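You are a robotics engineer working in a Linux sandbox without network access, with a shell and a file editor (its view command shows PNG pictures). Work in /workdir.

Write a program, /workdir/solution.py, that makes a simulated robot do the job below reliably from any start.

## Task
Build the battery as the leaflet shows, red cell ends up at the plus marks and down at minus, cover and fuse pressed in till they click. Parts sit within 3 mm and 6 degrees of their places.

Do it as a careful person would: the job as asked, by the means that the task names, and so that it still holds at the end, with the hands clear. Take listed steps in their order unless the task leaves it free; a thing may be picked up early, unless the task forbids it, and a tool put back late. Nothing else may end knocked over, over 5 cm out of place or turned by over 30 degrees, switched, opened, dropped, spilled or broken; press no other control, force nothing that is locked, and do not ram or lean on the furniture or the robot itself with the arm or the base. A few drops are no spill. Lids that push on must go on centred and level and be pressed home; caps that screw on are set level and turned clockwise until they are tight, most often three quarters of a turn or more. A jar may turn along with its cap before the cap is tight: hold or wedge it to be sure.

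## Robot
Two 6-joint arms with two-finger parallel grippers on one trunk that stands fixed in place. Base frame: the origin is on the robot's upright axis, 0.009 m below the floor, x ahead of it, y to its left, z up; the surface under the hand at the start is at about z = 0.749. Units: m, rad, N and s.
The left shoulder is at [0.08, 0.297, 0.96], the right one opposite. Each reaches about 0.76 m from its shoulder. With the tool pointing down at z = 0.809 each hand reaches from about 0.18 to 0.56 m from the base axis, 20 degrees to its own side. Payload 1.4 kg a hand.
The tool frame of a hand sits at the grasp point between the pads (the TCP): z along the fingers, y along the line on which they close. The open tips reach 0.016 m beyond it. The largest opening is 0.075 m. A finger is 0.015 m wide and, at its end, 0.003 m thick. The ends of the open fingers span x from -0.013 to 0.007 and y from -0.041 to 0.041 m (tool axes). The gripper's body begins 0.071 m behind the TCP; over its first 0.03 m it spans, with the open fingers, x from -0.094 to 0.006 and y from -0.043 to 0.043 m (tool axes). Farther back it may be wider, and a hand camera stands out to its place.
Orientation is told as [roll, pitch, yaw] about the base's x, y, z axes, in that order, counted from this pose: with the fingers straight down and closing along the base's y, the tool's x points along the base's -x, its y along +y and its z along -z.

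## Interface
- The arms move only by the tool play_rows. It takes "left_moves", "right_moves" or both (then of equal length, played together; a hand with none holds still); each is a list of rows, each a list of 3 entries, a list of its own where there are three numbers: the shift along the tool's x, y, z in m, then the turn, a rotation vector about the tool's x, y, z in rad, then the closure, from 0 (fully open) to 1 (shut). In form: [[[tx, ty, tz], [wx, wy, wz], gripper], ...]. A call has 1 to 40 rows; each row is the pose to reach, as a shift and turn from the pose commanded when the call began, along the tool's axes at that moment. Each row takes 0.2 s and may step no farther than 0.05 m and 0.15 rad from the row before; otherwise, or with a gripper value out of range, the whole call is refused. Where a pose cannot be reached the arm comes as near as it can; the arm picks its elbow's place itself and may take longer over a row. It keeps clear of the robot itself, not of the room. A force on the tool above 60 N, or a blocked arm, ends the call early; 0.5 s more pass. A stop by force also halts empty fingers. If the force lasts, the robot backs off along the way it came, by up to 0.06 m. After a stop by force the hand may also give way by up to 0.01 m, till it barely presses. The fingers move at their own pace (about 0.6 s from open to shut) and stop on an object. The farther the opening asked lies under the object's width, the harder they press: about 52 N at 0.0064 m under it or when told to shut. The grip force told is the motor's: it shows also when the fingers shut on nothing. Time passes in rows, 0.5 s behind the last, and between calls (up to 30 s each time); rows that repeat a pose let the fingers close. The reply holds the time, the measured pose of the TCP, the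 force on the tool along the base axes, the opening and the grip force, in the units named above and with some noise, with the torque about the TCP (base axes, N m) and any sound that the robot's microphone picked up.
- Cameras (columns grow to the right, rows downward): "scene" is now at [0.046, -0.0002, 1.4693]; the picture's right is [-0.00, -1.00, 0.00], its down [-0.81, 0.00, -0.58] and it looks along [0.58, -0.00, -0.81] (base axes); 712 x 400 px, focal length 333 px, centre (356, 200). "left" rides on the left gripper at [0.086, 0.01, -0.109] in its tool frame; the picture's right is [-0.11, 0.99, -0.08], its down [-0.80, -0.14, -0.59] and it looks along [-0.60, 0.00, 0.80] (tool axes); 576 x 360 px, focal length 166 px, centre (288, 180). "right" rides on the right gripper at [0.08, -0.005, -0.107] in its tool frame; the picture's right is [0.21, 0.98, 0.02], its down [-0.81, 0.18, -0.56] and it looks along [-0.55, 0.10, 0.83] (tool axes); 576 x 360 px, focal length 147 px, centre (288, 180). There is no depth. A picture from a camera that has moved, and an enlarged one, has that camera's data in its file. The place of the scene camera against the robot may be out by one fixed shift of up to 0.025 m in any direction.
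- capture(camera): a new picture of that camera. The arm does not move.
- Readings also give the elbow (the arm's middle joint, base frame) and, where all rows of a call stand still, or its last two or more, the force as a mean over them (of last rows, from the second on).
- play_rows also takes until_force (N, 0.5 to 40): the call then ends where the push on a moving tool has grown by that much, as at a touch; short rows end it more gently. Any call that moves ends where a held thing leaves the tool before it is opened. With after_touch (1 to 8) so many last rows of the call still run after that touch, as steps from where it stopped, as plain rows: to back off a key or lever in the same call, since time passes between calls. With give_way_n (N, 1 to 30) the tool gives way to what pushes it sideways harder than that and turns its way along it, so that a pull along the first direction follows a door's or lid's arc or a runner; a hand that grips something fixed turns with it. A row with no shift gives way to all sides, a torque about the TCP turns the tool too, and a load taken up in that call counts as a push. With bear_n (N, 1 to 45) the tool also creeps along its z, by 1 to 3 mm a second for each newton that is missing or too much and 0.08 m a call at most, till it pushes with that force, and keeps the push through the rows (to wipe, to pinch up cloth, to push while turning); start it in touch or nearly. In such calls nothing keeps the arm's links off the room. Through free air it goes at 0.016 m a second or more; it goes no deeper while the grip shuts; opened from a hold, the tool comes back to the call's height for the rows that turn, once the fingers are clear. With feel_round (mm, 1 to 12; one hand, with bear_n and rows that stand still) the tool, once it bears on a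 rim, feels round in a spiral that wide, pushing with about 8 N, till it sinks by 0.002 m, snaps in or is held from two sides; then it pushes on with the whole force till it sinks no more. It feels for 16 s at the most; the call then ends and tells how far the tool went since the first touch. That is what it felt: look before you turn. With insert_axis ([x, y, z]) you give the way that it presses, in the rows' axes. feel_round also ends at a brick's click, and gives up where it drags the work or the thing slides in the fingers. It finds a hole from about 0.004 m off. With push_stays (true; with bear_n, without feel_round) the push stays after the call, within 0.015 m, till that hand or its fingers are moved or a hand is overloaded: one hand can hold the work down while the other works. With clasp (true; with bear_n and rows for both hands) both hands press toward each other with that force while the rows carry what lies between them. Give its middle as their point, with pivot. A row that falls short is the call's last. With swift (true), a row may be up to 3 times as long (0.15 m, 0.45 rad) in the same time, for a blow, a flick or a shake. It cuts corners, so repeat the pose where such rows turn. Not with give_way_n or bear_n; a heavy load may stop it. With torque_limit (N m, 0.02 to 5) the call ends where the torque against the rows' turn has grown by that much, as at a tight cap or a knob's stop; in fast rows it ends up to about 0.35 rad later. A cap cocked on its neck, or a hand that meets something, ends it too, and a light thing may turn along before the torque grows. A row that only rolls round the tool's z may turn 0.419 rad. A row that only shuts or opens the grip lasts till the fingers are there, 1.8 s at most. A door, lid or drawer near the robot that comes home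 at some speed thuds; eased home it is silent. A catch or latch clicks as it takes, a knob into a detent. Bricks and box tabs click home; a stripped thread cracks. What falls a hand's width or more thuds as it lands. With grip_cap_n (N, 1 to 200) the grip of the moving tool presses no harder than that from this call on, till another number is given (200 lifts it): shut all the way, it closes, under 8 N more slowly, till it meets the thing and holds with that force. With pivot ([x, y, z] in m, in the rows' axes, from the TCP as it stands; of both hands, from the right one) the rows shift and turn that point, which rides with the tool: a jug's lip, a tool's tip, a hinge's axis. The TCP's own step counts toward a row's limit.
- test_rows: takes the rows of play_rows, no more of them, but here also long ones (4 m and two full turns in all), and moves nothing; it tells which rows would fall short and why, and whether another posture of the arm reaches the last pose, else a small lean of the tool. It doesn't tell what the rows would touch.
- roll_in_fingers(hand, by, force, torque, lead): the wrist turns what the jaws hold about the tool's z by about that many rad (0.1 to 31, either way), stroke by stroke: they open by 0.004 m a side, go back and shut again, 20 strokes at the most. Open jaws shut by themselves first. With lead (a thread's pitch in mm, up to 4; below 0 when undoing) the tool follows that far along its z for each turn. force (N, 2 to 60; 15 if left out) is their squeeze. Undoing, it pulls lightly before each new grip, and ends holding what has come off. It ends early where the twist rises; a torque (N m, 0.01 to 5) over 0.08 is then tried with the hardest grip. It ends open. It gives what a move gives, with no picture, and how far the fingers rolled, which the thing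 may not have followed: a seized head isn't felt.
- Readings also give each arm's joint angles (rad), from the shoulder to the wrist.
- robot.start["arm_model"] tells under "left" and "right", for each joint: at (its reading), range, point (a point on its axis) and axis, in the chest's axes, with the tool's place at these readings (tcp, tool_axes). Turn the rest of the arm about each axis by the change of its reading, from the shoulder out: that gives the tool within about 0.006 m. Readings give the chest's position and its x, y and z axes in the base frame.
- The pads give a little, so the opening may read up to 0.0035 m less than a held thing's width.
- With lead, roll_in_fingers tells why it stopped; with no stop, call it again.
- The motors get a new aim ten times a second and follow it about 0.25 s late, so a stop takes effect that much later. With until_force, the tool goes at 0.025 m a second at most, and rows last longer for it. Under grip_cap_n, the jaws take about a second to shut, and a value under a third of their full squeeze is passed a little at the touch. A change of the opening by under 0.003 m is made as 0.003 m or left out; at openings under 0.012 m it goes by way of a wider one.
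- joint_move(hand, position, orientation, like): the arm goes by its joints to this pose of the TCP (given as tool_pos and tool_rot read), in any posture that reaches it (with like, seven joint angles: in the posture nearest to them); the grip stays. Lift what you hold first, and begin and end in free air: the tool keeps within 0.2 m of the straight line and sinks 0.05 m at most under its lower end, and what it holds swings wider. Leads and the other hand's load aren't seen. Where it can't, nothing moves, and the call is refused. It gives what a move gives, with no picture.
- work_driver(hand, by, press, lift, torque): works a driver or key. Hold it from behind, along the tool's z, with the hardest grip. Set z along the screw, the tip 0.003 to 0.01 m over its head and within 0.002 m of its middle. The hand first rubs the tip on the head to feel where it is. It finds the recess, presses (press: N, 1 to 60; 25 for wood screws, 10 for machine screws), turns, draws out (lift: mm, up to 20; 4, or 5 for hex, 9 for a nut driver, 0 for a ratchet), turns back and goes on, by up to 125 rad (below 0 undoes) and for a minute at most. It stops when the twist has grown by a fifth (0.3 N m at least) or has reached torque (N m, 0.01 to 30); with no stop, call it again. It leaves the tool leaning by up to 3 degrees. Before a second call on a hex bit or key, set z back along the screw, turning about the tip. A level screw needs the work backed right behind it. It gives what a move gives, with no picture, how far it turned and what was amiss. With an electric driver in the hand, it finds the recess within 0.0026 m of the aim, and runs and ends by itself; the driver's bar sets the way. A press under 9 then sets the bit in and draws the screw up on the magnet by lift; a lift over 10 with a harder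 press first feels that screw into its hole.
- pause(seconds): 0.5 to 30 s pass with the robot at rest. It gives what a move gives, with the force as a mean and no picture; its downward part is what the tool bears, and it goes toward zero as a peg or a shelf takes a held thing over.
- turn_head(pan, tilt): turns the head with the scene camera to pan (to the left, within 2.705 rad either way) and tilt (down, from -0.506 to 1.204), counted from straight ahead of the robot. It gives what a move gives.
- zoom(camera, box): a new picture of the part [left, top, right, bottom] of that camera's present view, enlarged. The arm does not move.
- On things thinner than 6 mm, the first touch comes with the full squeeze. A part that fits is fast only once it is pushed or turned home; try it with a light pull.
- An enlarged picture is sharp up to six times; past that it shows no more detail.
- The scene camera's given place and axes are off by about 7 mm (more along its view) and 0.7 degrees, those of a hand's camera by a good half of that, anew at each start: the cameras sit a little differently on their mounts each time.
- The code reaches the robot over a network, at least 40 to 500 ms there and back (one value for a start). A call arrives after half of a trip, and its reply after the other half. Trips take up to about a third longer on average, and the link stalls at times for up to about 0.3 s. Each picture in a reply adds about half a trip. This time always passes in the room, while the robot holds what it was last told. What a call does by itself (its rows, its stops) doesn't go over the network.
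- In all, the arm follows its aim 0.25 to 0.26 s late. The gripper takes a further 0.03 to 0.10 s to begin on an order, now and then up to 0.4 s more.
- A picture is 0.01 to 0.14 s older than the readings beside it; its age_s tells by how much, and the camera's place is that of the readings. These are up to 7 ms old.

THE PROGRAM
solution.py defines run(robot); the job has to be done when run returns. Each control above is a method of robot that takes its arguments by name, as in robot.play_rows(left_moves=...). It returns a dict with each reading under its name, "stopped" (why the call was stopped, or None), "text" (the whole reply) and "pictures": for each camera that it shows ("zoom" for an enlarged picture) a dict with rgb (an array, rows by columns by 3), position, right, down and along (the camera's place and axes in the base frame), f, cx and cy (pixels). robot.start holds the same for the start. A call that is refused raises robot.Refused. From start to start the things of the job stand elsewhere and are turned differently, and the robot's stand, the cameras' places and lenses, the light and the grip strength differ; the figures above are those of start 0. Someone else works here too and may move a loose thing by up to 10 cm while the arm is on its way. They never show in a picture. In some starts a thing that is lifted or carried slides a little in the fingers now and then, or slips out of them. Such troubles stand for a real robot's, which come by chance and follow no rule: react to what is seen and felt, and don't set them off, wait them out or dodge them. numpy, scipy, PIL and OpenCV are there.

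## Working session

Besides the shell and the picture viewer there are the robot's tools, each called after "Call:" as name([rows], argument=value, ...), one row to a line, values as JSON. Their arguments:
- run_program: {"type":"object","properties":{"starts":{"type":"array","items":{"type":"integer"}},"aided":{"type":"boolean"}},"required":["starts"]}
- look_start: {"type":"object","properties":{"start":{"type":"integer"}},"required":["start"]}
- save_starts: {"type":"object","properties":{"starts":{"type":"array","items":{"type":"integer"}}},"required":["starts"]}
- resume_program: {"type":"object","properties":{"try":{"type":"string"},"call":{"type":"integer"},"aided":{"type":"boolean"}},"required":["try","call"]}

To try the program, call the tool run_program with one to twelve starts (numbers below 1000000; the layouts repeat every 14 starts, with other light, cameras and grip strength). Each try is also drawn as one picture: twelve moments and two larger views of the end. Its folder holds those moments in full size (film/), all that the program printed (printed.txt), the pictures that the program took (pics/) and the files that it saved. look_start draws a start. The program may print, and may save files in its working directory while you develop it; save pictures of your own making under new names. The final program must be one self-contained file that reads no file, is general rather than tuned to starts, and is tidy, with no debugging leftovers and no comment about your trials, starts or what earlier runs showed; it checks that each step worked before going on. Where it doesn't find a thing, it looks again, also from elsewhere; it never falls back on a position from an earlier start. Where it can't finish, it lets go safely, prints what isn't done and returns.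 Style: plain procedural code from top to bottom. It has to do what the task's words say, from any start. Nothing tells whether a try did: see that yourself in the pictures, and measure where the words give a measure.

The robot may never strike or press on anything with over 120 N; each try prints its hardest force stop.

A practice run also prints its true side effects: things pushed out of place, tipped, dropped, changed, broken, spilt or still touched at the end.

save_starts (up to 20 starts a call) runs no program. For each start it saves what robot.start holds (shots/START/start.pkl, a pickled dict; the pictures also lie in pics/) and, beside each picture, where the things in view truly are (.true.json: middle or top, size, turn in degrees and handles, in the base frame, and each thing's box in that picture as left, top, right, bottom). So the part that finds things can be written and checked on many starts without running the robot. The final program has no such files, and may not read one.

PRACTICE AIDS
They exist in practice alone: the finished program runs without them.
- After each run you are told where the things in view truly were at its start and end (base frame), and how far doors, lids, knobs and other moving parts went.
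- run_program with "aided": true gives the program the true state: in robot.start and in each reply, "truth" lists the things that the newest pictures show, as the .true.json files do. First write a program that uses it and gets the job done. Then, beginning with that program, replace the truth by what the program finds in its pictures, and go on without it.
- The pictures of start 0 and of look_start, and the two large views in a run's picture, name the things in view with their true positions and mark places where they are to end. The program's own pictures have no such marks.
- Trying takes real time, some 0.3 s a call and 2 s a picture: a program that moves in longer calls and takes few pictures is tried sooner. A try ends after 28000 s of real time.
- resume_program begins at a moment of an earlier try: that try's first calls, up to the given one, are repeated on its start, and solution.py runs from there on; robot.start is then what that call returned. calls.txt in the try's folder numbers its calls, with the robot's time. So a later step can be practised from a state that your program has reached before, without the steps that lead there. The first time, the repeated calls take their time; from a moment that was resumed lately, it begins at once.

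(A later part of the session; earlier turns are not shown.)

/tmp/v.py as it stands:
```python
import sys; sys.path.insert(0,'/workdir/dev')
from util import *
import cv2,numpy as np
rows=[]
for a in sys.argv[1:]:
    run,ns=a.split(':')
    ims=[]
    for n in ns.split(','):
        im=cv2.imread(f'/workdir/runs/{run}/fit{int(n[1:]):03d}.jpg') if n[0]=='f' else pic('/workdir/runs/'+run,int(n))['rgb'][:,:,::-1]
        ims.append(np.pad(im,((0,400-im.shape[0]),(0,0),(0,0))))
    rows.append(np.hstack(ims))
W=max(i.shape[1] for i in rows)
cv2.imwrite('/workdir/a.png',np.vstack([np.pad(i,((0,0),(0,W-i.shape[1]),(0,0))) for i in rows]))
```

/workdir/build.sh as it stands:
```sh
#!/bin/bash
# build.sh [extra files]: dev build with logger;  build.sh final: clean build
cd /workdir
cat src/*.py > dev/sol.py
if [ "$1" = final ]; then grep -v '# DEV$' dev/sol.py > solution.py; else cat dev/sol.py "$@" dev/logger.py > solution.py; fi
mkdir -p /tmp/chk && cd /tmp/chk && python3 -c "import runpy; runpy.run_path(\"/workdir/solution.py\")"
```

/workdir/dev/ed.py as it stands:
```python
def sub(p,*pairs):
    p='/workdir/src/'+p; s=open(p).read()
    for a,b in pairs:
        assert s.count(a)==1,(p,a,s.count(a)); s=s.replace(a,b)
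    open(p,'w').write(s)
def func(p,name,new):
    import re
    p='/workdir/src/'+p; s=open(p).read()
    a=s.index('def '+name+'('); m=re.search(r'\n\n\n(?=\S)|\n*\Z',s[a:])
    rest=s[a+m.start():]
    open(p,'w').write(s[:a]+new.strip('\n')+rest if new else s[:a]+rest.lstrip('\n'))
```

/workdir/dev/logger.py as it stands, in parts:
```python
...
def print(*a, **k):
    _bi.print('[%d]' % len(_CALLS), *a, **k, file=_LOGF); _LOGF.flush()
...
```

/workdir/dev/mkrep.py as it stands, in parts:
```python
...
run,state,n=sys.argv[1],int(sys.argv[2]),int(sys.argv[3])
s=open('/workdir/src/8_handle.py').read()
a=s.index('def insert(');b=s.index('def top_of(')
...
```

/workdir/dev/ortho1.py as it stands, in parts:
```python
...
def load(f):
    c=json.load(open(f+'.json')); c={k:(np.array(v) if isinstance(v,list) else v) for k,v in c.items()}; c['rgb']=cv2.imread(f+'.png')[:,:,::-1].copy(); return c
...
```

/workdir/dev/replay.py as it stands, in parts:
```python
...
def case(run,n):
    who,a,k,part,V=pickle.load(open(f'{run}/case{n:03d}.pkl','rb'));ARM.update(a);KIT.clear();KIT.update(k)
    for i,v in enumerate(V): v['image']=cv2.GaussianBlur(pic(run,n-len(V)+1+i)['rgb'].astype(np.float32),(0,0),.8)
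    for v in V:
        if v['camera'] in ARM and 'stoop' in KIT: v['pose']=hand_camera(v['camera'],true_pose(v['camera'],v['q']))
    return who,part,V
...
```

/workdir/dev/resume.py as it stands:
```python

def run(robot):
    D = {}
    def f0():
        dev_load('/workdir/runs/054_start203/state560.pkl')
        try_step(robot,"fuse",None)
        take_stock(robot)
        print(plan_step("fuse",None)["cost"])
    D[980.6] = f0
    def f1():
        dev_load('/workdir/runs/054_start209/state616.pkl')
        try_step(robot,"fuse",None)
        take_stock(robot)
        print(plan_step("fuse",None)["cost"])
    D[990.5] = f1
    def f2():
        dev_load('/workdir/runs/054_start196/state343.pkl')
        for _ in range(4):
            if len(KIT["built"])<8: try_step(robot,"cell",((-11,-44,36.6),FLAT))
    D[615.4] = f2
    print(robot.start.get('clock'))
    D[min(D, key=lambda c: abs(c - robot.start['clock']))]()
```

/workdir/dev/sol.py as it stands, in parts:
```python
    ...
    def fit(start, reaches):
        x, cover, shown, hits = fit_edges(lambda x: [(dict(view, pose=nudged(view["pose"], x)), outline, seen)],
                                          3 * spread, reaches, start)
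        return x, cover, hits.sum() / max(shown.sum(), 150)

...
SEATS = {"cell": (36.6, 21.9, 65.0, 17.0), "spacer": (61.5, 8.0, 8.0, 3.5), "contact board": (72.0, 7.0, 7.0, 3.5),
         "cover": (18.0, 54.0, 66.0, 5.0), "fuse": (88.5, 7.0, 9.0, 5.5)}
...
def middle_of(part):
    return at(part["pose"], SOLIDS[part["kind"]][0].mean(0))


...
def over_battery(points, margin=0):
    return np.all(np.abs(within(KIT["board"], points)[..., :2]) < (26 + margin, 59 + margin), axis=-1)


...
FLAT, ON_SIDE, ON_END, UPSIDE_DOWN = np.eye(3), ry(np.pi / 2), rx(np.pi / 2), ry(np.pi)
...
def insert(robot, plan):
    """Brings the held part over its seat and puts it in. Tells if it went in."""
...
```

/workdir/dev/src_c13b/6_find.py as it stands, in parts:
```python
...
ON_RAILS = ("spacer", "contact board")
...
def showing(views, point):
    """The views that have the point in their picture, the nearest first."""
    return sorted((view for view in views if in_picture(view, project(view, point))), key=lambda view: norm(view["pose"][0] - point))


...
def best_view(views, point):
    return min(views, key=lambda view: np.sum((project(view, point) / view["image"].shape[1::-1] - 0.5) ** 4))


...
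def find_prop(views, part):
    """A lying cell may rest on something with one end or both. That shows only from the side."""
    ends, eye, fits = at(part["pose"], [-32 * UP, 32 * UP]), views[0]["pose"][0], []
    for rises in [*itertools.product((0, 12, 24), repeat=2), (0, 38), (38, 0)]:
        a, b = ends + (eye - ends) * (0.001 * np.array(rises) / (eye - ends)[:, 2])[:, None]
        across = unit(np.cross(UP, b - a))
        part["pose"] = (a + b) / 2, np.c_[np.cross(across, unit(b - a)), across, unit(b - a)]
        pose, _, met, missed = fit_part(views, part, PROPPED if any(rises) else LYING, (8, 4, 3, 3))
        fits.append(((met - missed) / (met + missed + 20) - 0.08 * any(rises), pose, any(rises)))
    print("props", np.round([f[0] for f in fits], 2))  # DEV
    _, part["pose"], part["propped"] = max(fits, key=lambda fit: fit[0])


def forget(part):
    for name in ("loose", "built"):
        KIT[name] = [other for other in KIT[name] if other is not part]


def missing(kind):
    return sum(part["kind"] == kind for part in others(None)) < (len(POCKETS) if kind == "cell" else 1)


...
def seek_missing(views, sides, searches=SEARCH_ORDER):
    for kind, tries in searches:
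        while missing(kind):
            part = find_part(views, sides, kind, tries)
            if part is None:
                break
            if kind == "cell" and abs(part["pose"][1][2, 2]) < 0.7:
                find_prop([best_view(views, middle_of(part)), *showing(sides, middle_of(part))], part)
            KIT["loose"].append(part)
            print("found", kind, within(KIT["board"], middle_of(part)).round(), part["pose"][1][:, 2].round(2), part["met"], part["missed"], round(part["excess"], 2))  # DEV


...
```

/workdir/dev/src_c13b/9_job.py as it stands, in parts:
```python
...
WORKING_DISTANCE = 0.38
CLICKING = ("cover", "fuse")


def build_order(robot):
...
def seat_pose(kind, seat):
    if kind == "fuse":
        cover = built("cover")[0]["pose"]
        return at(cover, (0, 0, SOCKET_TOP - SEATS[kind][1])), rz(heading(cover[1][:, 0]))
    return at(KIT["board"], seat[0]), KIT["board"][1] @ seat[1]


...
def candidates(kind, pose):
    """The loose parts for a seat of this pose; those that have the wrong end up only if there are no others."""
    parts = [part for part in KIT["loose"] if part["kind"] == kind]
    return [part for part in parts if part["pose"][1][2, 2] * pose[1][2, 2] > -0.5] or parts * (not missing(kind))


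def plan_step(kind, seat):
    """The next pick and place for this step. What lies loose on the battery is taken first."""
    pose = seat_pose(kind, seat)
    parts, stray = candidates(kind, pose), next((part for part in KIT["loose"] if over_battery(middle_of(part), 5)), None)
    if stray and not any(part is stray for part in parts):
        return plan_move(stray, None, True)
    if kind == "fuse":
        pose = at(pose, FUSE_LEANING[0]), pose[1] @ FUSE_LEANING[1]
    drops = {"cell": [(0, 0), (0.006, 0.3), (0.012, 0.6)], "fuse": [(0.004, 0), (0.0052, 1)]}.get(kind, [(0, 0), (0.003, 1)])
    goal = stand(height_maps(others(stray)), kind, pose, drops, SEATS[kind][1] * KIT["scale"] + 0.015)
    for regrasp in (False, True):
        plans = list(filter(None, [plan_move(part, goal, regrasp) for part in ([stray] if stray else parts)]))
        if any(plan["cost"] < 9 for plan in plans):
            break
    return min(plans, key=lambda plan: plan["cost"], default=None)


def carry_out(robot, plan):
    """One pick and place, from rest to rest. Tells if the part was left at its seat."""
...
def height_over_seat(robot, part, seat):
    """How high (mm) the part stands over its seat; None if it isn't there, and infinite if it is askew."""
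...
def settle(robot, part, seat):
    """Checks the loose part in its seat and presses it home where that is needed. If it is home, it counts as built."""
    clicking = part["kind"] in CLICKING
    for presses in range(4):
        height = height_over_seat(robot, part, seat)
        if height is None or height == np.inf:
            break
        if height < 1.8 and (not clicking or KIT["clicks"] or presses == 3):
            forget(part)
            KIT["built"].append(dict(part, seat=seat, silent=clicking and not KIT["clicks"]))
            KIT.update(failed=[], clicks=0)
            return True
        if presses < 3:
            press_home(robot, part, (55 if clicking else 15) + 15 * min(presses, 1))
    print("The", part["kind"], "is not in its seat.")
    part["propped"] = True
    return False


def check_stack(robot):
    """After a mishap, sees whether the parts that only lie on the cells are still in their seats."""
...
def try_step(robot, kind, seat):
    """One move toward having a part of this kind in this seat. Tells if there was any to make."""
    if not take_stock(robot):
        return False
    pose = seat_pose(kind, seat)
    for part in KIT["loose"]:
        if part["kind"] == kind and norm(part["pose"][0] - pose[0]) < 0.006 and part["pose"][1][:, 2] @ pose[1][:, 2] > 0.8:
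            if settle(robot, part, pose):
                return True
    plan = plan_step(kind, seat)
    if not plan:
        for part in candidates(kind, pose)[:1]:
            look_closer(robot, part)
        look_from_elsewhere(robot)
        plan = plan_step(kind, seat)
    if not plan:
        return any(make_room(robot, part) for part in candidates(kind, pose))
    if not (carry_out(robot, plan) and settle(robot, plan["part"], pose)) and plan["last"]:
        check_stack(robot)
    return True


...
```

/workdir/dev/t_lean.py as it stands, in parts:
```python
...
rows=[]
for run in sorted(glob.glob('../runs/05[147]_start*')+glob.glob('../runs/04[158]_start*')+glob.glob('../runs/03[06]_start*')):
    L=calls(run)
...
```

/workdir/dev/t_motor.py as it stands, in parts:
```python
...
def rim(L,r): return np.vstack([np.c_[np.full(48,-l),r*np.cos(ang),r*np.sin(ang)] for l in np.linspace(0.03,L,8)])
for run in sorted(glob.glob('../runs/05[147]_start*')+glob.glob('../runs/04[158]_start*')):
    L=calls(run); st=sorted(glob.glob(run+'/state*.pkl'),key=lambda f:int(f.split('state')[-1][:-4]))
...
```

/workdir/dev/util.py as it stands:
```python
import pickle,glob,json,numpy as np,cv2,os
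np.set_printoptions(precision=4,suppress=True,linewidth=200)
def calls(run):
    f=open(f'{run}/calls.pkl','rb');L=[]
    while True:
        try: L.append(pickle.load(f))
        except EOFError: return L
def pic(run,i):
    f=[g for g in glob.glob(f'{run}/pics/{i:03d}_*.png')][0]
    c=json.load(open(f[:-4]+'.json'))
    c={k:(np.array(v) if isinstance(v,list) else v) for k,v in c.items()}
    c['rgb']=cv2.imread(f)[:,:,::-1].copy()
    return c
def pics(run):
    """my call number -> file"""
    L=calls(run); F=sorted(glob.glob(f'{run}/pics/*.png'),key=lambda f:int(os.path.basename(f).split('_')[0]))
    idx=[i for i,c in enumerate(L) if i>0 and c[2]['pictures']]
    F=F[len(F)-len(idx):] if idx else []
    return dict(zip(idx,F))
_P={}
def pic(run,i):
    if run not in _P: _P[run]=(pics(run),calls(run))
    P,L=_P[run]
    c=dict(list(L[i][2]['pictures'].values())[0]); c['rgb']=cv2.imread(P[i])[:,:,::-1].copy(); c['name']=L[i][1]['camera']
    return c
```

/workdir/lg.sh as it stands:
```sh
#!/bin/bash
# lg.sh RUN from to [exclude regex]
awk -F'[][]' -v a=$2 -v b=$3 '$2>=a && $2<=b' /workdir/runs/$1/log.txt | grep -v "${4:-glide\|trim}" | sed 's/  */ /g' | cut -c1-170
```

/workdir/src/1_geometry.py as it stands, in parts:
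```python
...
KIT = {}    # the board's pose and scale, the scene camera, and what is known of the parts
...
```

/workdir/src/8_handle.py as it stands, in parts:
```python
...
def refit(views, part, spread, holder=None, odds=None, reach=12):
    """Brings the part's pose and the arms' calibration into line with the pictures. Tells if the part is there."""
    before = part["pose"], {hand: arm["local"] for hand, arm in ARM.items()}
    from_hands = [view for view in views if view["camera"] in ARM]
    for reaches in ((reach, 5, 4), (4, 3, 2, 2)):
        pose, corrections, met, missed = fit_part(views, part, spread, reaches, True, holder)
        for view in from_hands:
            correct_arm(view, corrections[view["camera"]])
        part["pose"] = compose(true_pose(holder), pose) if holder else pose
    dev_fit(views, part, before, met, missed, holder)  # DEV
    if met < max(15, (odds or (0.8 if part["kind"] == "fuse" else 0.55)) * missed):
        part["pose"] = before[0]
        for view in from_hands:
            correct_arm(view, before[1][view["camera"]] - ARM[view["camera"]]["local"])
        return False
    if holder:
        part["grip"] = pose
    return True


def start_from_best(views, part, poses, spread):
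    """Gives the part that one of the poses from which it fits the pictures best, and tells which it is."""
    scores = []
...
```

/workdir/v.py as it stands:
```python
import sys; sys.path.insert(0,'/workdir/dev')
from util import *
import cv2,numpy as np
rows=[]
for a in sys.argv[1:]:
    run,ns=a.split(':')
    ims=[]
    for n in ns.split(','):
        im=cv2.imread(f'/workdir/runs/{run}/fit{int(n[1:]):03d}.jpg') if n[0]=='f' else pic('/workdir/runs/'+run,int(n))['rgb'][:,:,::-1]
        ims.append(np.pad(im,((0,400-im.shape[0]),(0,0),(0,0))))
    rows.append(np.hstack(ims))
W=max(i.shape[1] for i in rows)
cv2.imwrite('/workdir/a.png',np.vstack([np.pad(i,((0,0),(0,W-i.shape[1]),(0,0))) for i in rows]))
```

```bash
cd /workdir && ./lg.sh 058_start228 625 760 'trim\|glide' | cut -c1-200; python3 v.py 058_start228:f678 058_start228:f681 058_start228:f684
```

```text
[625] slid [ 0. -0. -0.] 0.0
[625] fit contact board s128/134 s138/201 l96/193 l244/300 r151/155 r293/316 moved [ 0.1 -0. 0.2] [-0. 0.1 0. ] grip change [ 0. -0. -0.1] [ 6. -8. 17. -15. 5. 3.]
[628] entering [-0.2 -0.9 1.3]
[629] lowered 2 [ 0.6 -1.6 1.2] -0.004
[629] let go True 0.0156
[636] fit contact board s221/231 s213/272 l145/217 l274/317 r190/215 r161/234 moved [-0.2 0.2 -0. ] [-0.1 1.7 -0.3] [ 4. 6. 4. -9. -5. 1.]
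[636] SEATED contact board [-0.2 0.2 -0. ] [1.7 0.1]
[636] STATE 12
[639] PLAN cover right 9.2 False 0 15 0.027 [ 85. 210. 26.] [ -90. -115. 0.]
[642] fit cover s152/218 s47/62 r173/194 r0/1 moved [ 0.2 -0. -0.3] [ 0.1 -0.4 -0.5] [-6. -3. 6. 4. -2. -6.]
[645] at grasp [ 0.9 -2.5 -1. ]
[646] gripped 0.0265 0.0269 [ 1.1 -2.3 -0.7]
[652] slid [ 0. 0. -1.] 0.0
[652] fit cover s152/203 s254/317 l136/211 l256/321 r118/139 r167/224 moved [ 0.8 0.5 -0.6] [0.4 0.6 0.2] grip change [-0.1 0.6 -0.7] [ 0. 5. -5. 2. -2. -7.]
[657] STATE 12
[660] PLAN cover right 2.8 True 0 3 0.054 [ -89. -116. -0.] [ 0. 0. 18.]
[663] fit cover s114/157 s233/289 r147/198 r204/231 moved [ 0.3 -0.1 -0.2] [ 0. -0.2 -0.6] [-3. -2. 4. -5. 0. -3.]
[666] at grasp [-1.4 -0.5 -1.5]
[667] gripped 0.0541 0.0545 [-1.4 -0.4 -1.5]
[669] TEXT stopped in row 9 (right hand): the held thing left the tool; the commanded pose is now the measured one
[669] A move was stopped: stopped in row 9 (right hand): the held thing left the tool; the commanded pose is now the measured one
[671] let go False 0.0
[678] fit cover s42/199 s147/149 l93/204 l226/226 r72/220 r41/165 moved [-1.6 -1.8 -6.3] [0.9 0.7 0.4] [-0. 1. 1. -2. -0. 0.]
[678] guesses [-0.16 -0.26 -0.36 -0.38 -0.46 -0.32 -0.31 -0.25]
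[678] fit cover s69/199 s148/150 l79/205 l229/237 r56/224 r41/166 moved [-3.9 -2.2 -6.2] [0.7 1.6 0.4] [-1. 2. 4. -4. -0. 1.]
[678] The cover is not in its seat.
[681] fit contact board s0/0 s115/117 l0/0 l164/165 r0/0 r24/79 moved [0. 0. 0.] [0. 0. 0.] [-0. 0. -1. -1. -2. -2.]
[681] guesses [ 0. 0. 0.14 -0.02]
[681] fit contact board s0/0 s115/117 l0/0 l164/165 r0/0 r24/79 moved [ 1.6 0.9 -2.5] [-0.3 3.6 -1.1] [-0. 0. -1. -1. -2. -3.]
[684] fit spacer s0/0 s114/116 l0/0 l191/192 r0/0 r34/107 moved [0. 0. 0.] [0. 0. 0.] [-1. 1. -1. -1. -2. -3.]
[684] guesses [0. 0. 0. 0.]
[684] fit spacer s0/0 s114/116 l0/0 l191/192 r0/0 r34/107 moved [0. 0. 0.] [0. 0. 0.] [-1. 1. -1. -1. -2. -3.]
[684] STATE 10
[687] lost cover [ 2. -1. 50.]
[687] lost spacer [-1. 1. 70.]
[689] found cover [ -69. -103. 35.] [-0.01 -0.02 1. ] 418 66 1.5
[689] PLAN contact board right 2.4 False 0 3 0.033 [ 1. 0. 70.] [-120. 60. 0.]
[692] fit contact board s173/198 s99/148 r220/231 r35/96 moved [ 0.2 0. -0.2] [ 0.1 -0.8 0. ] [-3. 5. 1. 0. -1. -0.]
[694] at grasp [-0.5 -0.9 1. ]
[695] gripped 0.032 0.0329 [-0.3 -0.6 1. ]
[700] slid [ 1. 0. -0.] -1.4
[700] fit contact board s91/113 s17/22 l27/168 l149/204 r204/211 r137/182 moved [0.1 0.1 0.1] [ 0.2 -0.2 0.3] grip change [0.7 0.1 0. ] [-3. -1. 2. 4. 4. 0.]
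[705] STATE 10
[730] STATE 10
[755] STATE built
```

View /workdir/a.png

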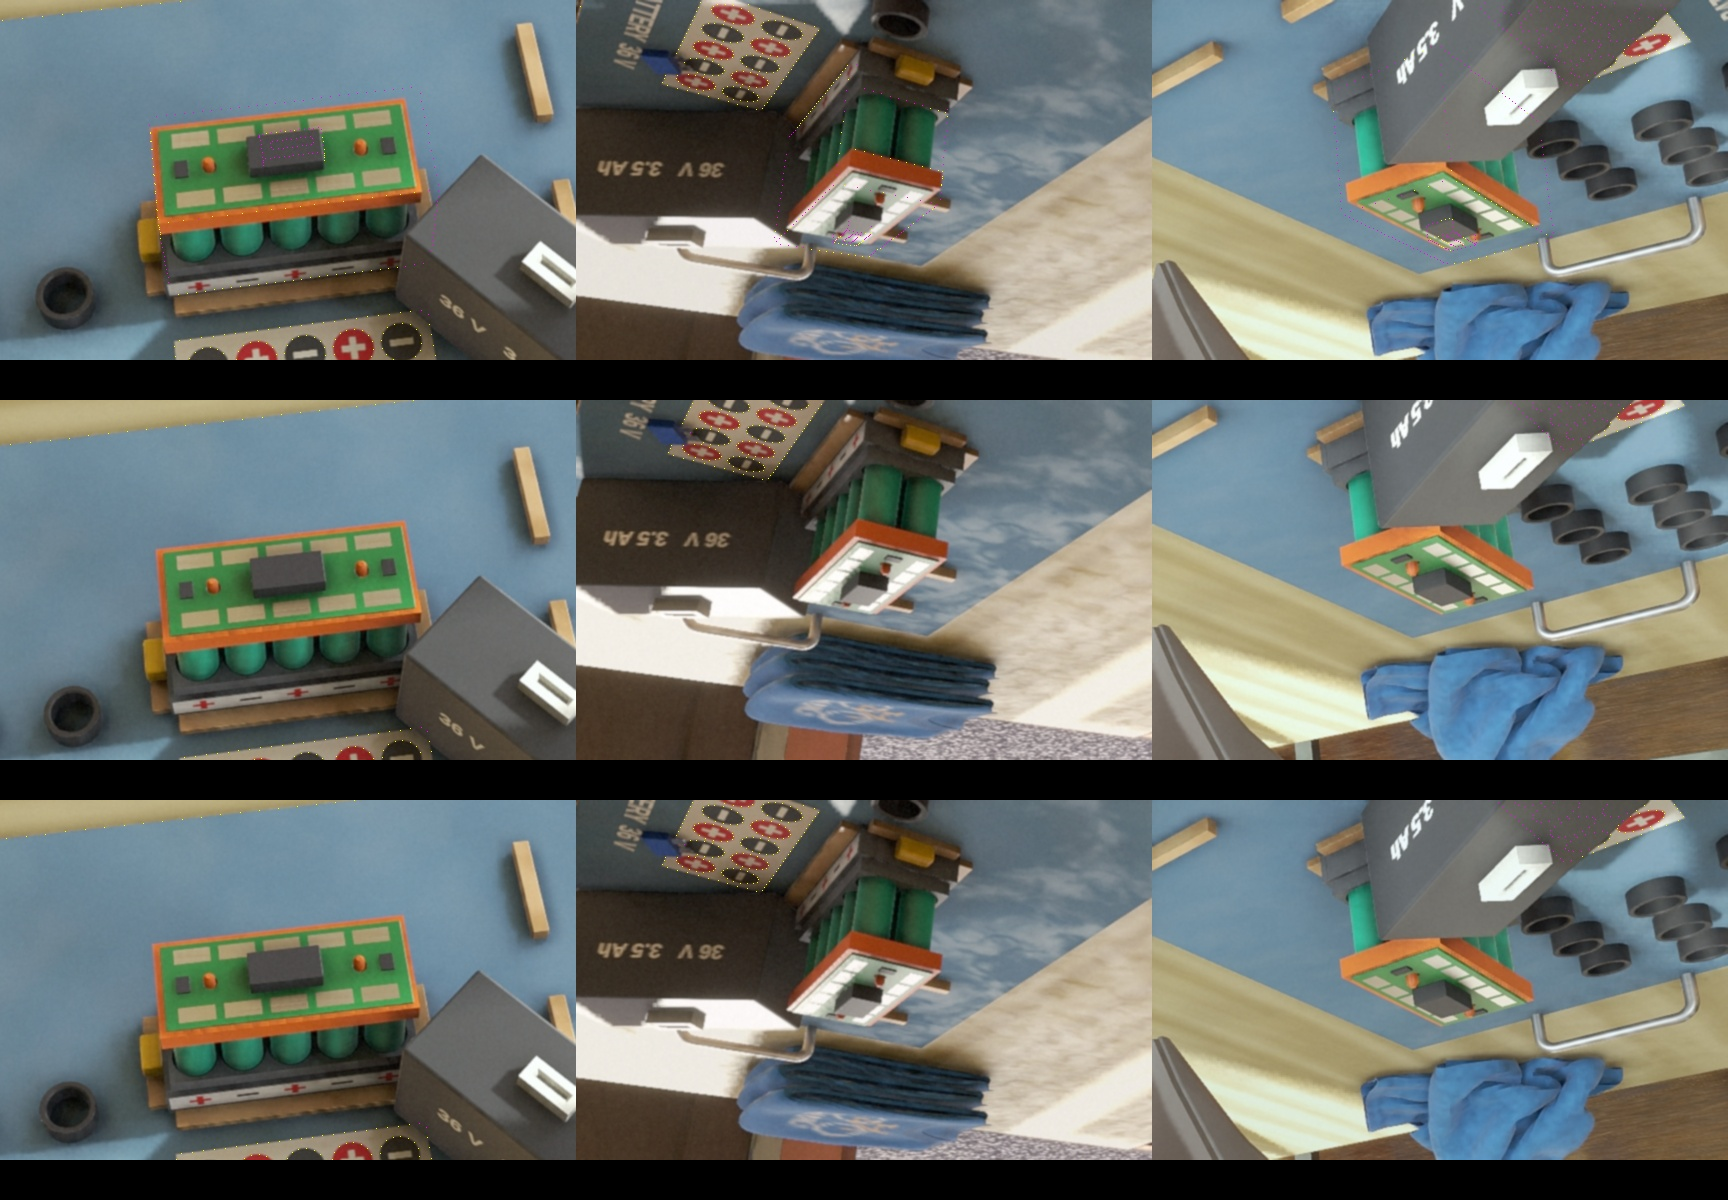

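```bash
cd /workdir && ./lg.sh 058_start224 250 262 'trim\|glide\|fit' | cut -c1-160;  ./lg.sh 058_start224 498 566 'trim' | cut -c1-170; python3 v.py 058_start224:f505 058_start224:$(ls runs/058_start224/fit5[45]*.jpg | tail -1 | sed 's/.*fit/f/;s/.jpg//')
```

```text
[252] guesses [-0.6 -0.57 -0.59 -0.72 -0.73]
[252] The cell is not in its seat.
[252] STATE 4
[255] lost cell [ 12. -40. 42.]
[255] lost cell [-126. 76. 32.]
[257] props [ 0.57 0.57 -0.14 0.51 -0.3 -0.36 -0.08 -0.35 -0.45 -0.28 -0.1 ]
[257] found cell [-61. 42. 10.] [ 0.46 0.89 -0. ] 70 21 0.47
[257] PLAN cell right 2.9 True 0 34 0.019 [-126. 188. 32.] [ 11. -44. 37.]
[262] at grasp [ 0.3 1.1 -0.2]
[502] props [-0.25 -0.39 -0.5 -0.52 -0.42 -0.53 -0.54 -0.44 -0.57 -0.56 -0.57]
[502] found cell [ 51. -133. 9.] [-0.97 -0.24 -0. ] 38 22 0.0
[502] PLAN cell right 17.4 False 0 75 0.019 [ 51. -133. 9.] [-103. -30. 9.]
[503] glide right [ 6. 3. 13. -16. 1. 0.] [-1.4 1.7 -4.5] [ 1. 1. 1. -1. 1. 1.] [ 0.4 -0.2 2.5] 0.0268
[505] fit cell s10/47 s33/118 r22/60 r3/12 moved [ 2. -0.1 0.1] [-0.2 -0. -0. ] [-6. -2. 1. -5. -3. -6.]
[505] fit cell r21/56 r8/14 moved [-2.7 1. -0. ] [-0.3 0.3 0. ] [-3. 3. 6. -6. -8. -5.]
[505] The cell is not where it was.
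[506] glide right [ 7. -6. -4. 2. 4. 5.] [0.7 1.3 2.4] [-1. -1. 1. 1. -1. -1.] [ 1.8 -1.1 0.7] 0.0268
[506] STATE 9
[524] glide left [ 3. 2. 2. -1. 2. 4.] [ 1. 0.9 -1.5] [-1. 1. -1. -1. -1. -1.] [-3.8 3. -2.1] 0.075
[527] glide left [-2. -3. 1. 6. 3. 1.] [-0.8 -2. 0.5] [ 1. -1. 1. 1. 1. 1.] [2.4 1.8 1. ] 0.075
[528] glide right [ -1. 8. -17. 10. 2. 1.] [1.1 0.2 0.6] [ 1. 1. -1. -1. 1. 1.] [-2.7 -2.9 -0.9] 0.075
[531] glide right [ 2. 0. -0. -4. 3. 2.] [ 0.8 -0.4 -0. ] [-1. -1. 1. 1. -1. -1.] [ 2.1 -1.1 0.2] 0.075
[531] STATE 9
[548] props [-0.26 -0.34 -0.44 -0.51 -0.37 -0.5 -0.52 -0.44 -0.57 -0.56 -0.58]
[548] found cell [ 51. -133. 9.] [-0.97 -0.24 -0.01] 35 20 0.0
[548] PLAN cell right 17.4 False 0 71 0.019 [ 51. -133. 9.] [-103. -30. 9.]
[549] glide right [ 6. 2. 1. -2. 1. 1.] [-1. 2.1 -1. ] [ 1. 1. 1. -1. 1. 1.] [-0.5 -0.7 -0.4] 0.0274
[551] fit cell s3/41 s31/118 r21/57 r2/12 moved [ 3.6 -2.1 0.1] [-0.6 -0.1 0. ] [-9. 3. -5. -3. 3. -6.]
[551] fit cell r21/57 r3/14 moved [-2.4 1. -0. ] [-0.2 0.2 0. ] [-3. 6. -1. 0. -9. -5.]
[552] glide right [ 1. 2. -3. -3. 3. -2.] [ 1.2 0.3 -0.3] [-1. 1. 1. -1. 1. -1.] [0.4 1.3 1. ] 0.0274
[554] glide right [-1. -1. 3. 1. -1. -3.] [-0.9 -0.6 0. ] [0. 1. 0. 0. 0. 0.] [-2.5 -0.5 -0.2] 0.0274
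[555] glide right [ 1. -1. -3. -1. 1. 0.] [1.4 0.7 0.8] [ 0. 1. 1. -1. 0. 1.] [0.9 0.9 0.3] 0.0274
[555] at grasp [-1.4 0.1 -0.9]
[556] gripped 0.0 0.0186 [-1.5 3.3 -1.6]
[556] The cell was not gripped.
[559] glide right [-2. 3. -2. 4. 0. -0.] [-0.3 -1.2 -0.5] [ 1. -1. -1. 1. 0. 1.] [-0.3 -0.4 -1.3] 0.027
[560] glide right [ 2. -1. -3. -1. -1. -0.] [ 1. -0.1 1.2] [-1. -1. 1. 1. -1. -1.] [ 1.2 -0.6 0.6] 0.027
[560] STATE 9
[563] lost cell [ 50. -132. 9.]
```

View /workdir/a.png

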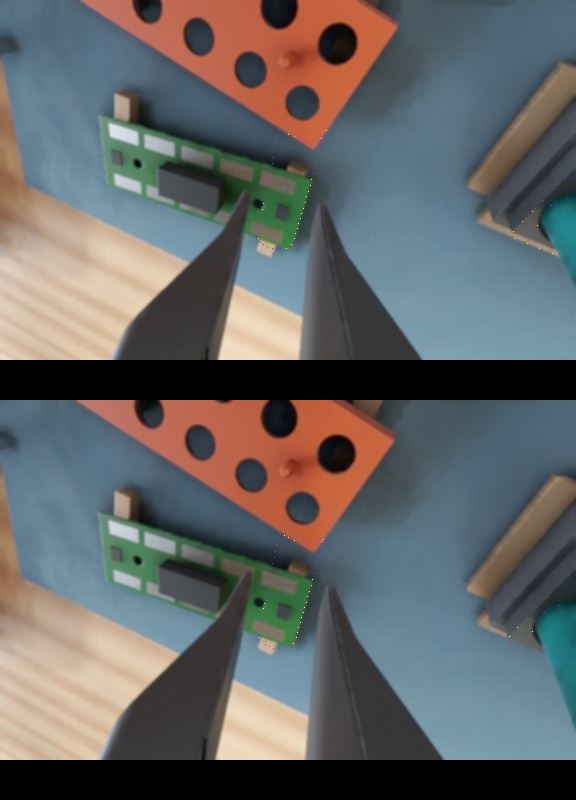

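```bash
cd /workdir; ./lg.sh 058_start224 228 246 'trim' | cut -c1-170; grep -h "props" runs/0[345]*/log.txt | awk '{gsub(/[\[\]]/," "); m=-9; for(i=3;i<=NF;i++) if($i>m) m=$i; printf "%s ", m}'
```

```text
[230] fit cell s55/56 s235/290 l20/43 l320/334 r31/43 r304/342 moved [-0.3 -0.1 0.2] [-0.1 0.1 0. ] [-2. 4. -5. 3. 2. -6.]
[230] SEATED cell [ 0.3 -0. -0.2] [0.1 0.1]
[230] STATE 4
[233] PLAN cell left 2.9 True 0 34 0.019 [-111. 155. 32.] [ 11. -44. 37.]
[234] glide left [ 3. -5. 2. -1. 3. 3.] [ 0.4 -0. 0.9] [-1. 1. 1. -1. -1. -1.] [ 0.7 -0.4 1.6] 0.0329
[236] fit cell s13/16 s169/174 l51/57 l202/212 moved [-0.3 0. 0.3] [ 0.1 -0.3 0.3] [ 3. 1. 4. -9. 4. 2.]
[237] glide left [-3. -5. 6. -3. 4. 1.] [-1.7 -0.4 0.1] [-1. 1. 1. -1. 0. 0.] [0.2 0.1 0.9] 0.0329
[240] glide left [-2. -6. 1. -2. -1. -1.] [ 0.3 -0.9 1.2] [0. 1. 0. 0. 0. 0.] [-0.6 2.3 0.9] 0.0329
[240] at grasp [-1.6 0.3 -1.1]
[241] gripped 0.0177 0.0186 [-1.3 0.8 -1.1]
[242] glide left [1. 6. 3. 1. 2. 2.] [-1.5 1.7 -2.3] [ 0. -1. -1. 1. 0. 0.] [-0.1 0.3 -1.7] 0.0177
[243] TEXT stopped in row 8 (left hand): the held thing left the tool; the commanded pose is now the measured one
[243] A move was stopped: stopped in row 8 (left hand): the held thing left the tool; the commanded pose is now the measured one
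[244] TEXT heard: thud
[245] let go False 0.0
0.39 0.35 0.39 0.4 0.36 0.33 0.68 0.62 0.61 0.46 0.57 0.51 0.49 0.5 0.5 0.61 0.5 0.62 0.6 0.6 0.49 0.6 0.5 0.68 0.78 0.78 0.66 0.64 0.57 0.57 0.64 0.58 0.6 0.71 0.61 0.57 -0.52 -0.25 -0.26 0.57 0.78 0.57 
```

```bash
cd /workdir/dev && cat > t_slips.py <<'EOF'
import glob,re
from util import *
import sol as S
n=0
for run in sorted(glob.glob('../runs/05[1478]_start*')+glob.glob('../runs/04[158]_start*')+glob.glob('../runs/03[06]_start*')+glob.glob('../runs/029_start*')):
    n+=1
    log=open(run+'/log.txt').read().split('\n'); plan=None
    for k,l in enumerate(log):
        if ' PLAN ' in l: plan=l
        if 'A move was stopped' in l and 'left the tool' in l:
            nxt=[x for x in log[k:k+40] if '] found' in x or '] lost' in x]
            print(run[-12:],re.sub(r'\s+',' ',plan)[:75],'|',' '.join(re.sub(r'\s+',' ',x).split('] ',1)[1].split(']')[0] for x in nxt)[:150],'|',log[-2][6:22])
print(n)
EOF
python3 t_slips.py
```

```text
029_start106 [392] PLAN cell left 3.5 True 0.013 24 0.018 [-112. 230. 32.] [-11. -22. 37 |  | The battery is b
036_start138 [236] PLAN cell right 2.8 True 0 34 0.018 [-21. 155. 32.] [ 11. -44. 37.] | lost cell [ 12. -41. 37. found cell [-70. 157. 9. | Not done: 1 x ce
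041_start141 [454] PLAN contact board right 2.8 True 0 9 0.015 [ 80. -195. -1.] [ 0. 0.  | lost contact board [-2. 3. 77. | Not done: 1 x co
041_start146 [290] PLAN cell left 3.5 True 0.013 4 0.018 [-67. 230. 32.] [-11. 0. 37.] |  | The battery is b
045_start166 [297] PLAN cell right 3.7 True 0.013 5 0.018 [-125. 296. 32.] [-11. -0. 37. |  | The battery is b
048_start174 [469] PLAN cover right 8.7 False 0 15 0.027 [100. 227. 26.] [ -90. -115. 0. |  | The battery is b
051_start185 [359] PLAN cell left 3.5 True 0.013 24 0.018 [-67. 180. 32.] [-11. 22. 37.] |  | The battery is b
051_start186 [478] PLAN cell left 3.5 True 0.013 23 0.019 [-124. 228. 32.] [-11. -22. 37 |  | The battery is b
051_start186 [566] PLAN contact board right 3.1 True 0 9 0.016 [ 55. -179. 1.] [ 0. 0. 7 |  | The battery is b
051_start186 [621] PLAN cover right 9.2 False 0 16 0.027 [ 84. 210. 26.] [ -90. -115. 0. |  | The battery is b
054_start196 [325] PLAN cell right 3.8 True 0 6 0.019 [-67. 230. 32.] [-11. -44. 37.] | lost cell [-12. -43. 58. found cell [-46. 193. 9. found cell [-84. 195. 32. found cell [-111. 155. 32. found cell [-45. 193. 9. | Not done: 3 x ce
054_start208 [411] PLAN spacer right 3.0 True 0 2 0.048 [ 60. -186. 5.] [ 0. 0. 62.] | lost spacer [ 2. 3. 66. found spacer [ 74. -183. 11. | The battery is b
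057_start213 [508] PLAN cover left 13.0 False 0 25 0.026 [ -5. 188. 26.] [ 75. 220. 26.] | lost cover [ 73. 186. 26. found cover [ 40. 185. 26. | The battery is b
057_start214 [314] PLAN cell left 3.4 True 0.012 3 0.018 [-118. 44. 32.] [-11. 44. 37.] |  | The battery is b
057_start220 [394] PLAN cell right 3.5 True 0.012 24 0.018 [-119. 230. 32.] [-11. -22. 3 | lost cell [-11. -18. 36. | Not done: 1 x ce
058_start224 [233] PLAN cell left 2.9 True 0 34 0.019 [-111. 155. 32.] [ 11. -44. 37.] | lost cell [ 12. -40. 42. lost cell [-126. 76. 32. found cell [-61. 42. 10. | Not done: 1 x ce
058_start224 [401] PLAN cell right 5.3 True 0 43 0.019 [-105. -26. 9.] [-11. -44. 37.] |  | Not done: 1 x ce
058_start228 [116] PLAN cell left 2.2 True 0 13 0.019 [-22. 205. 32.] [11. 22. 37.] | lost cell [11. 22. 48. found cell [ 5. 155. 9. | Not done: 1 x sp
058_start228 [660] PLAN cover right 2.8 True 0 3 0.054 [ -89. -116. -0.] [ 0. 0. 18.] | lost cover [ 2. -1. 50. lost spacer [-1. 1. 70. found cover [ -69. -103. 35. | Not done: 1 x sp
100
```

```bash
cd /workdir && grep -H "is not in its seat" runs/04[58]*/log.txt runs/05[1478]*/log.txt | sed 's/runs.//;s/.log.txt//' ; python3 - <<'EOF'
import glob,re,collections,numpy as np
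D=collections.defaultdict(list)
for f in glob.glob('/workdir/runs/05[1478]_*/log.txt')+glob.glob('/workdir/runs/048_*/log.txt'):
    L=open(f).read().split('\n')
    for a,b in zip(L,L[1:]):
        if 'SEATED' in b:
            kind=re.search(r'SEATED ([a-z ]+) \[',b).group(1)
            st=re.findall(r'[slr](\d+)/(\d+)',a)[::2]
            met=sum(int(x) for x,_ in st); tot=sum(int(y) for _,y in st)
            z=float(re.search(r'\[([^\]]+)\]',b.split('SEATED')[1]).group(1).split()[2])
            D[kind].append((met/max(tot-met,1),z))
for k,v in D.items():
    v=np.array(v); print(k,len(v),'odds',np.sort(v[:,0])[:5].round(2),'z',np.sort(v[:,1])[[0,1,2,-4,-3,-2,-1]])
EOF
```

```text
045_start164:[421] The cell is not in its seat.
045_start164:[445] The cell is not in its seat.
048_start168:[625] The fuse is not in its seat.
051_start192:[387] The cell is not in its seat.
054_start196:[343] The cell is not in its seat.
054_start204:[289] The cell is not in its seat.
054_start204:[295] The cell is not in its seat.
054_start204:[357] The cell is not in its seat.
054_start204:[742] The fuse is not in its seat.
054_start204:[859] The fuse is not in its seat.
054_start204:[865] The fuse is not in its seat.
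054_start208:[429] The spacer is not in its seat.
057_start220:[412] The cell is not in its seat.
058_start224:[252] The cell is not in its seat.
058_start228:[134] The cell is not in its seat.
058_start228:[678] The cover is not in its seat.
058_start234:[640] The fuse is not in its seat.
cell 584 odds [0.81 0.85 0.86 0.91 0.92] z [-5.  -1.1 -1.1  0.5  0.5  0.5  0.6]
spacer 55 odds [3.33 3.99 4.77 4.83 5.35] z [0.2 0.3 0.3 0.6 0.6 0.6 0.6]
contact board 57 odds [1.05 1.05 1.14 1.16 1.2 ] z [-0.3 -0.2 -0.2  0.3  0.3  0.3  0.3]
cover 97 odds [2.7  2.82 2.83 2.83 2.94] z [-0.2 -0.1 -0.   1.5  1.5  1.5  1.5]
fuse 109 odds [0.81 1.34 1.38 1.4  1.4 ] z [0.  0.1 0.1 5.  5.  5.  7.7]
```

```bash
cd /workdir && cat > dev/x.py <<'EOF'
from ed import *
sub('8_handle.py', ('(0.8 if part["kind"] == "fuse" else 0.55)', '(0.8 if part["kind"] in ("cover", "fuse") else 0.55)'))
sub('6_find.py',
 ('''That shows only from the side."""''', '''That shows only from the side. Tells if it is a cell at all."""'''),
 ('''    _, part["pose"], part["propped"] = max(fits, key=lambda fit: fit[0])
''', '''    score, part["pose"], part["propped"] = max(fits, key=lambda fit: fit[0])
    return score > -0.1
'''),
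 ('''            if part is None:
                break
            if kind == "cell" and abs(part["pose"][1][2, 2]) < 0.7:
                find_prop([best_view(views, middle_of(part)), *showing(sides, middle_of(part))], part)
''', '''            if part is None:
                break
            lying = kind == "cell" and abs(part["pose"][1][2, 2]) < 0.7
            if lying and not find_prop([best_view(views, middle_of(part)), *showing(sides, middle_of(part))], part):
                break
'''))
sub('9_job.py',
 ('def plan_step(kind, seat):', '''def loose_on_battery():
    return next((part for part in KIT["loose"] if over_battery(middle_of(part), 5)), None)


def plan_step(kind, seat):'''),
 ('candidates(kind, pose), next((part for part in KIT["loose"] if over_battery(middle_of(part), 5)), None)', 'candidates(kind, pose), loose_on_battery()'),
 ('''    part["propped"] = True
    return False''', '''    part["propped"] = True
    if height is None:
        forget(part)
    return False'''),
 ('''    for part in KIT["loose"]:
        if part["kind"] == kind and norm''', '''    if kind != "cell" and missing(kind):    # it may be in its seat, which the search leaves out
        KIT["loose"].append({"kind": kind, "pose": pose})
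    for part in KIT["loose"]:
        if part["kind"] == kind and norm'''),
 ('''                return True
    plan = plan_step(kind, seat)
''', '''                return True
    if not (missing(kind) or loose_on_battery()) and top_came_loose(robot):
        return True
    plan = plan_step(kind, seat)
'''),
 ('''    if not (carry_out(robot, plan) and settle(robot, plan["part"], pose)) and plan["last"]:
        check_stack(robot)
''', '''    if carry_out(robot, plan):
        settle(robot, plan["part"], pose)
'''))
func('9_job.py','check_stack','''def top_came_loose(robot):
    """Spacer and contact board only lie on the cells. If the upper one has left its seat, it counts as loose again."""
    if not KIT["built"] or KIT["built"][-1]["kind"] not in ON_RAILS:
        return False
    part = KIT["built"].pop()
    KIT["loose"].append(part)
    return not settle(robot, part, part["seat"])
''')
EOF
cd dev && python3 x.py && cd .. && ./build.sh && sed -n '/^def settle/,/^def start_up/p' src/9_job.py; cat dev/replay.py | head -60
```

```text
def settle(robot, part, seat):
    """Checks the loose part in its seat and presses it home where that is needed. If it is home, it counts as built."""
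    clicking = part["kind"] in CLICKING
    for presses in range(4):
        height = height_over_seat(robot, part, seat)
        if height is None or height == np.inf:
            break
        if height < 1.8 and (not clicking or KIT["clicks"] or presses == 3):
            forget(part)
            KIT["built"].append(dict(part, seat=seat, silent=clicking and not KIT["clicks"]))
            KIT.update(failed=[], clicks=0)
            return True
        if presses < 3:
            press_home(robot, part, (55 if clicking else 15) + 15 * min(presses, 1))
    print("The", part["kind"], "is not in its seat.")
    part["propped"] = True
    if height is None:
        forget(part)
    return False


def top_came_loose(robot):
    """Spacer and contact board only lie on the cells. If the upper one has left its seat, it counts as loose again."""
    if not KIT["built"] or KIT["built"][-1]["kind"] not in ON_RAILS:
        return False
    part = KIT["built"].pop()
    KIT["loose"].append(part)
    return not settle(robot, part, part["seat"])


def start_up(robot):
import sys; sys.path.insert(0,'/workdir/dev')
from util import *
import sol
from sol import *
class Fake:
    def __init__(s,run): s.start=calls(run)[0][2]
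def show(view,outlines,name='a.png',sc=2,hits=None):
    im=cv2.resize(view['image'][:,:,::-1].clip(0,255).astype(np.uint8),None,fx=sc,fy=sc,interpolation=cv2.INTER_CUBIC)
    for k,p in enumerate(project(view,outlines[:,:3])):
        if np.abs(p).max()<5000: cv2.circle(im,tuple(((p*sc-.5)*16).astype(int)),16,(0,255,255) if hits is None or hits[k] else (255,0,255),-1,cv2.LINE_AA,4)
    if name: cv2.imwrite(name,im)
    return im
def truth(run,upto=10**9):
    T={}
    for c in calls(run)[:upto]:
        t=c[2].get('truth',[])
        if isinstance(t,dict): t=t.get('things',sum([v['things'] if isinstance(v,dict) else v for v in t.values()],[]))
        for x in t: T.setdefault((x['name'],tuple(np.round(x['centre'],2))),x)
    return list(T.values())
def true_board(run):
    b=[t for t in truth(run) if t['name']=='battery kit board'][0]
    s=b['size'][0]/.6
    return np.array([b['centre'][0],b['centre'][1],b['foot_top_z'][0]+.012*s]),s,b['yaw']+90
def begin(run):
    L=calls(run); set_up(Fake(run))
    KIT.update(scale=0.001,f=L[0][2]['pictures']['scene']['f'])
    KIT['camera']=camera_pose(pic(run,5))
    keep=sol.look; sol.look=lambda r,c,p: as_view(pic(run,6),'scene')
    find_board(None); sol.look=keep
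    return L
RUNS=[f'runs/010_start{i}' for i in (0,1,2,3,5,7,8,9,10,11,12,13)]
def draw_parts(v,parts,sc=1):
    O=[]
    for p in parts:
        o=placed(part_outline(p,within(p['pose'],v['pose'][0])),p['pose']);O.append(o[~hidden(v['pose'][0],o[:,:3],solids_of(parts))])
    return show(v,np.vstack(O),None,sc)
def case(run,n):
    who,a,k,part,V=pickle.load(open(f'{run}/case{n:03d}.pkl','rb'));ARM.update(a);KIT.clear();KIT.update(k)
    for i,v in enumerate(V): v['image']=cv2.GaussianBlur(pic(run,n-len(V)+1+i)['rgb'].astype(np.float32),(0,0),.8)
    for v in V:
        if v['camera'] in ARM and 'stoop' in KIT: v['pose']=hand_camera(v['camera'],true_pose(v['camera'],v['q']))
    return who,part,V
def serve(V):
    it=iter(V); sol.look_at=lambda *a: next(it)
_CALLS=[]
exec("def dev_fit"+open('/workdir/dev/logger.py').read().split("def dev_fit")[1].split("def dev_save")[0].replace("'fit%03d%s.jpg' % (len(_CALLS), tag)","'/workdir/a.png'").replace(", [1, 95]",""))
sol.dev_fit=dev_fit
def state(run,n):
    a,k=pickle.load(open(f'{run}/state{n:03d}.pkl','rb'));ARM.update(a);KIT.clear();KIT.update(k)
```

```bash
cd /workdir && cat > dev/x.py <<'EOF'
from ed import *
func('9_job.py','top_came_loose','''def top_came_loose(robot):
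    """Spacer and contact board only lie on the cells. If the upper one has left its seat, it counts as loose again."""
    if not KIT["built"] or KIT["built"][-1]["kind"] not in ON_RAILS:
        return False
    part = KIT["built"].pop()
    height = height_over_seat(robot, part, part["seat"])
    loose = height is None or height >= HOME
    KIT["loose" if loose else "built"].append(part)
    return loose
''')
sub('9_job.py',('if height < 1.8 and (not','if height < HOME and (not'),('CLICKING = ("cover", "fuse")\n','CLICKING = ("cover", "fuse")\nHOME = 1.8    # a part that stands less than so many millimetres over its seat is home\n'))
EOF
cd dev && python3 x.py && cd .. && ./build.sh && cat > dev/t_hyp.py <<'EOF'
import sys; sys.path.insert(0,'/workdir/dev')
from replay import *
from multiprocessing import Pool
NEXT={'cell':'spacer','spacer':'contact board','contact board':'cover','cover':'fuse'}
def one(run):
    out={}; last={}
    for f in sorted(glob.glob(run+'/case*.pkl')):
        who,a,k,part,V=pickle.load(open(f,'rb'))
        if who=='height_over_seat' and part['kind'] in NEXT and len(k['built'])>=9: last[part['kind']]=int(f[-7:-4])
    for kind,n in last.items():
        who,part,V=case(run,n); forget(part); KIT['built'].append(part); nk=NEXT[kind]
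        pose=seat_pose(nk,((0,0,SEATS[nk][0]),FLAT)); g={'kind':nk,'pose':pose}
        KIT['loose']=[p for p in KIT['loose'] if p['kind']!=nk]+[g]
        odds=[]; sol.dev_fit=lambda v,p,b,met,missed,h: odds.append(round(met/max(missed,1),2)); sol.close_views=lambda *a: V; sol.print=lambda *a:0
        h=height_over_seat(None,g,pose); out[nk]=(h,odds[-1])
    return run[-12:],out
with Pool(2) as p: R=p.map(one,sorted(glob.glob('runs/05[478]_*')),1)
for k in NEXT.values():
    v=sorted([(o[k][1],r,o[k][0]) for r,o in R if k in o],key=lambda x:-x[0]); print(k,len(v),[(float(a),b,c) for a,b,c in v[:5]])
EOF
timeout 570 python3 dev/t_hyp.py
```

```text
spacer 34 [(0.24, '054_start200', None), (0.24, '057_start211', None), (0.23, '057_start223', None), (0.23, '058_start237', None), (0.22, '054_start203', None)]
contact board 33 [(0.5, '054_start205', None), (0.39, '058_start230', None), (0.36, '058_start231', None), (0.35, '058_start225', None), (0.34, '054_start208', None)]
cover 33 [(0.62, '054_start206', None), (0.57, '057_start210', None), (0.55, '057_start216', None), (0.54, '057_start214', None), (0.53, '058_start227', None)]
fuse 33 [(0.52, '058_start226', None), (0.39, '057_start210', None), (0.3, '058_start228', None), (0.29, '054_start204', None), (0.27, '057_start214', None)]
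```

```bash
cd /workdir && cat > dev/x.py <<'EOF'
from ed import *
sub('8_handle.py', ('(0.8 if part["kind"] in ("cover", "fuse") else 0.55)', '(0.55 if part["kind"] == "cell" else 0.8)'))
EOF
cd dev && python3 x.py && cd .. && ./build.sh && cat mres.py
```

```text
"""mres.py RUN:STATE:'statements' ... one resume program for several moments"""
import sys,subprocess
sys.path.insert(0,'/workdir/dev')
from util import *
out="\ndef run(robot):\n    D = {}\n"
for i,a in enumerate(sys.argv[1:]):
    run,n,code=a.split(':',2);n=int(n)
    r=[c[2] for c in calls('/workdir/runs/'+run)[:n+1] if 'clock' in c[2]][-1]
    out+=f"    def f{i}():\n        dev_load('/workdir/runs/{run}/state{n:03d}.pkl')\n"+"".join(f"        {l}\n" for l in code.split('\n'))+f"    D[{r['clock']}] = f{i}\n"
    print(run,n,r['clock'])
out+="    print(robot.start.get('clock'))\n    D[min(D, key=lambda c: abs(c - robot.start['clock']))]()\n"
open('/workdir/dev/resume.py','w').write(out)
subprocess.run(['/workdir/build.sh','/workdir/dev/resume.py'])
```

```bash
cd /workdir && python3 mres.py '058_start228:705:print(build(robot))' '058_start228:684:for kind in ("spacer","contact board"):
    p=[p for p in KIT["loose"] if p["kind"]==kind][0]; forget(p); p["pose"]=p["seat"]; KIT["built"].append(p)
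c=[p for p in KIT["loose"] if p["kind"]=="cover"][0]
settle(robot,c,seat_pose("cover",((0,0,18),FLAT)))
print(build(robot))'
```

```text
058_start228 705 1100.5
058_start228 684 1031.4
```

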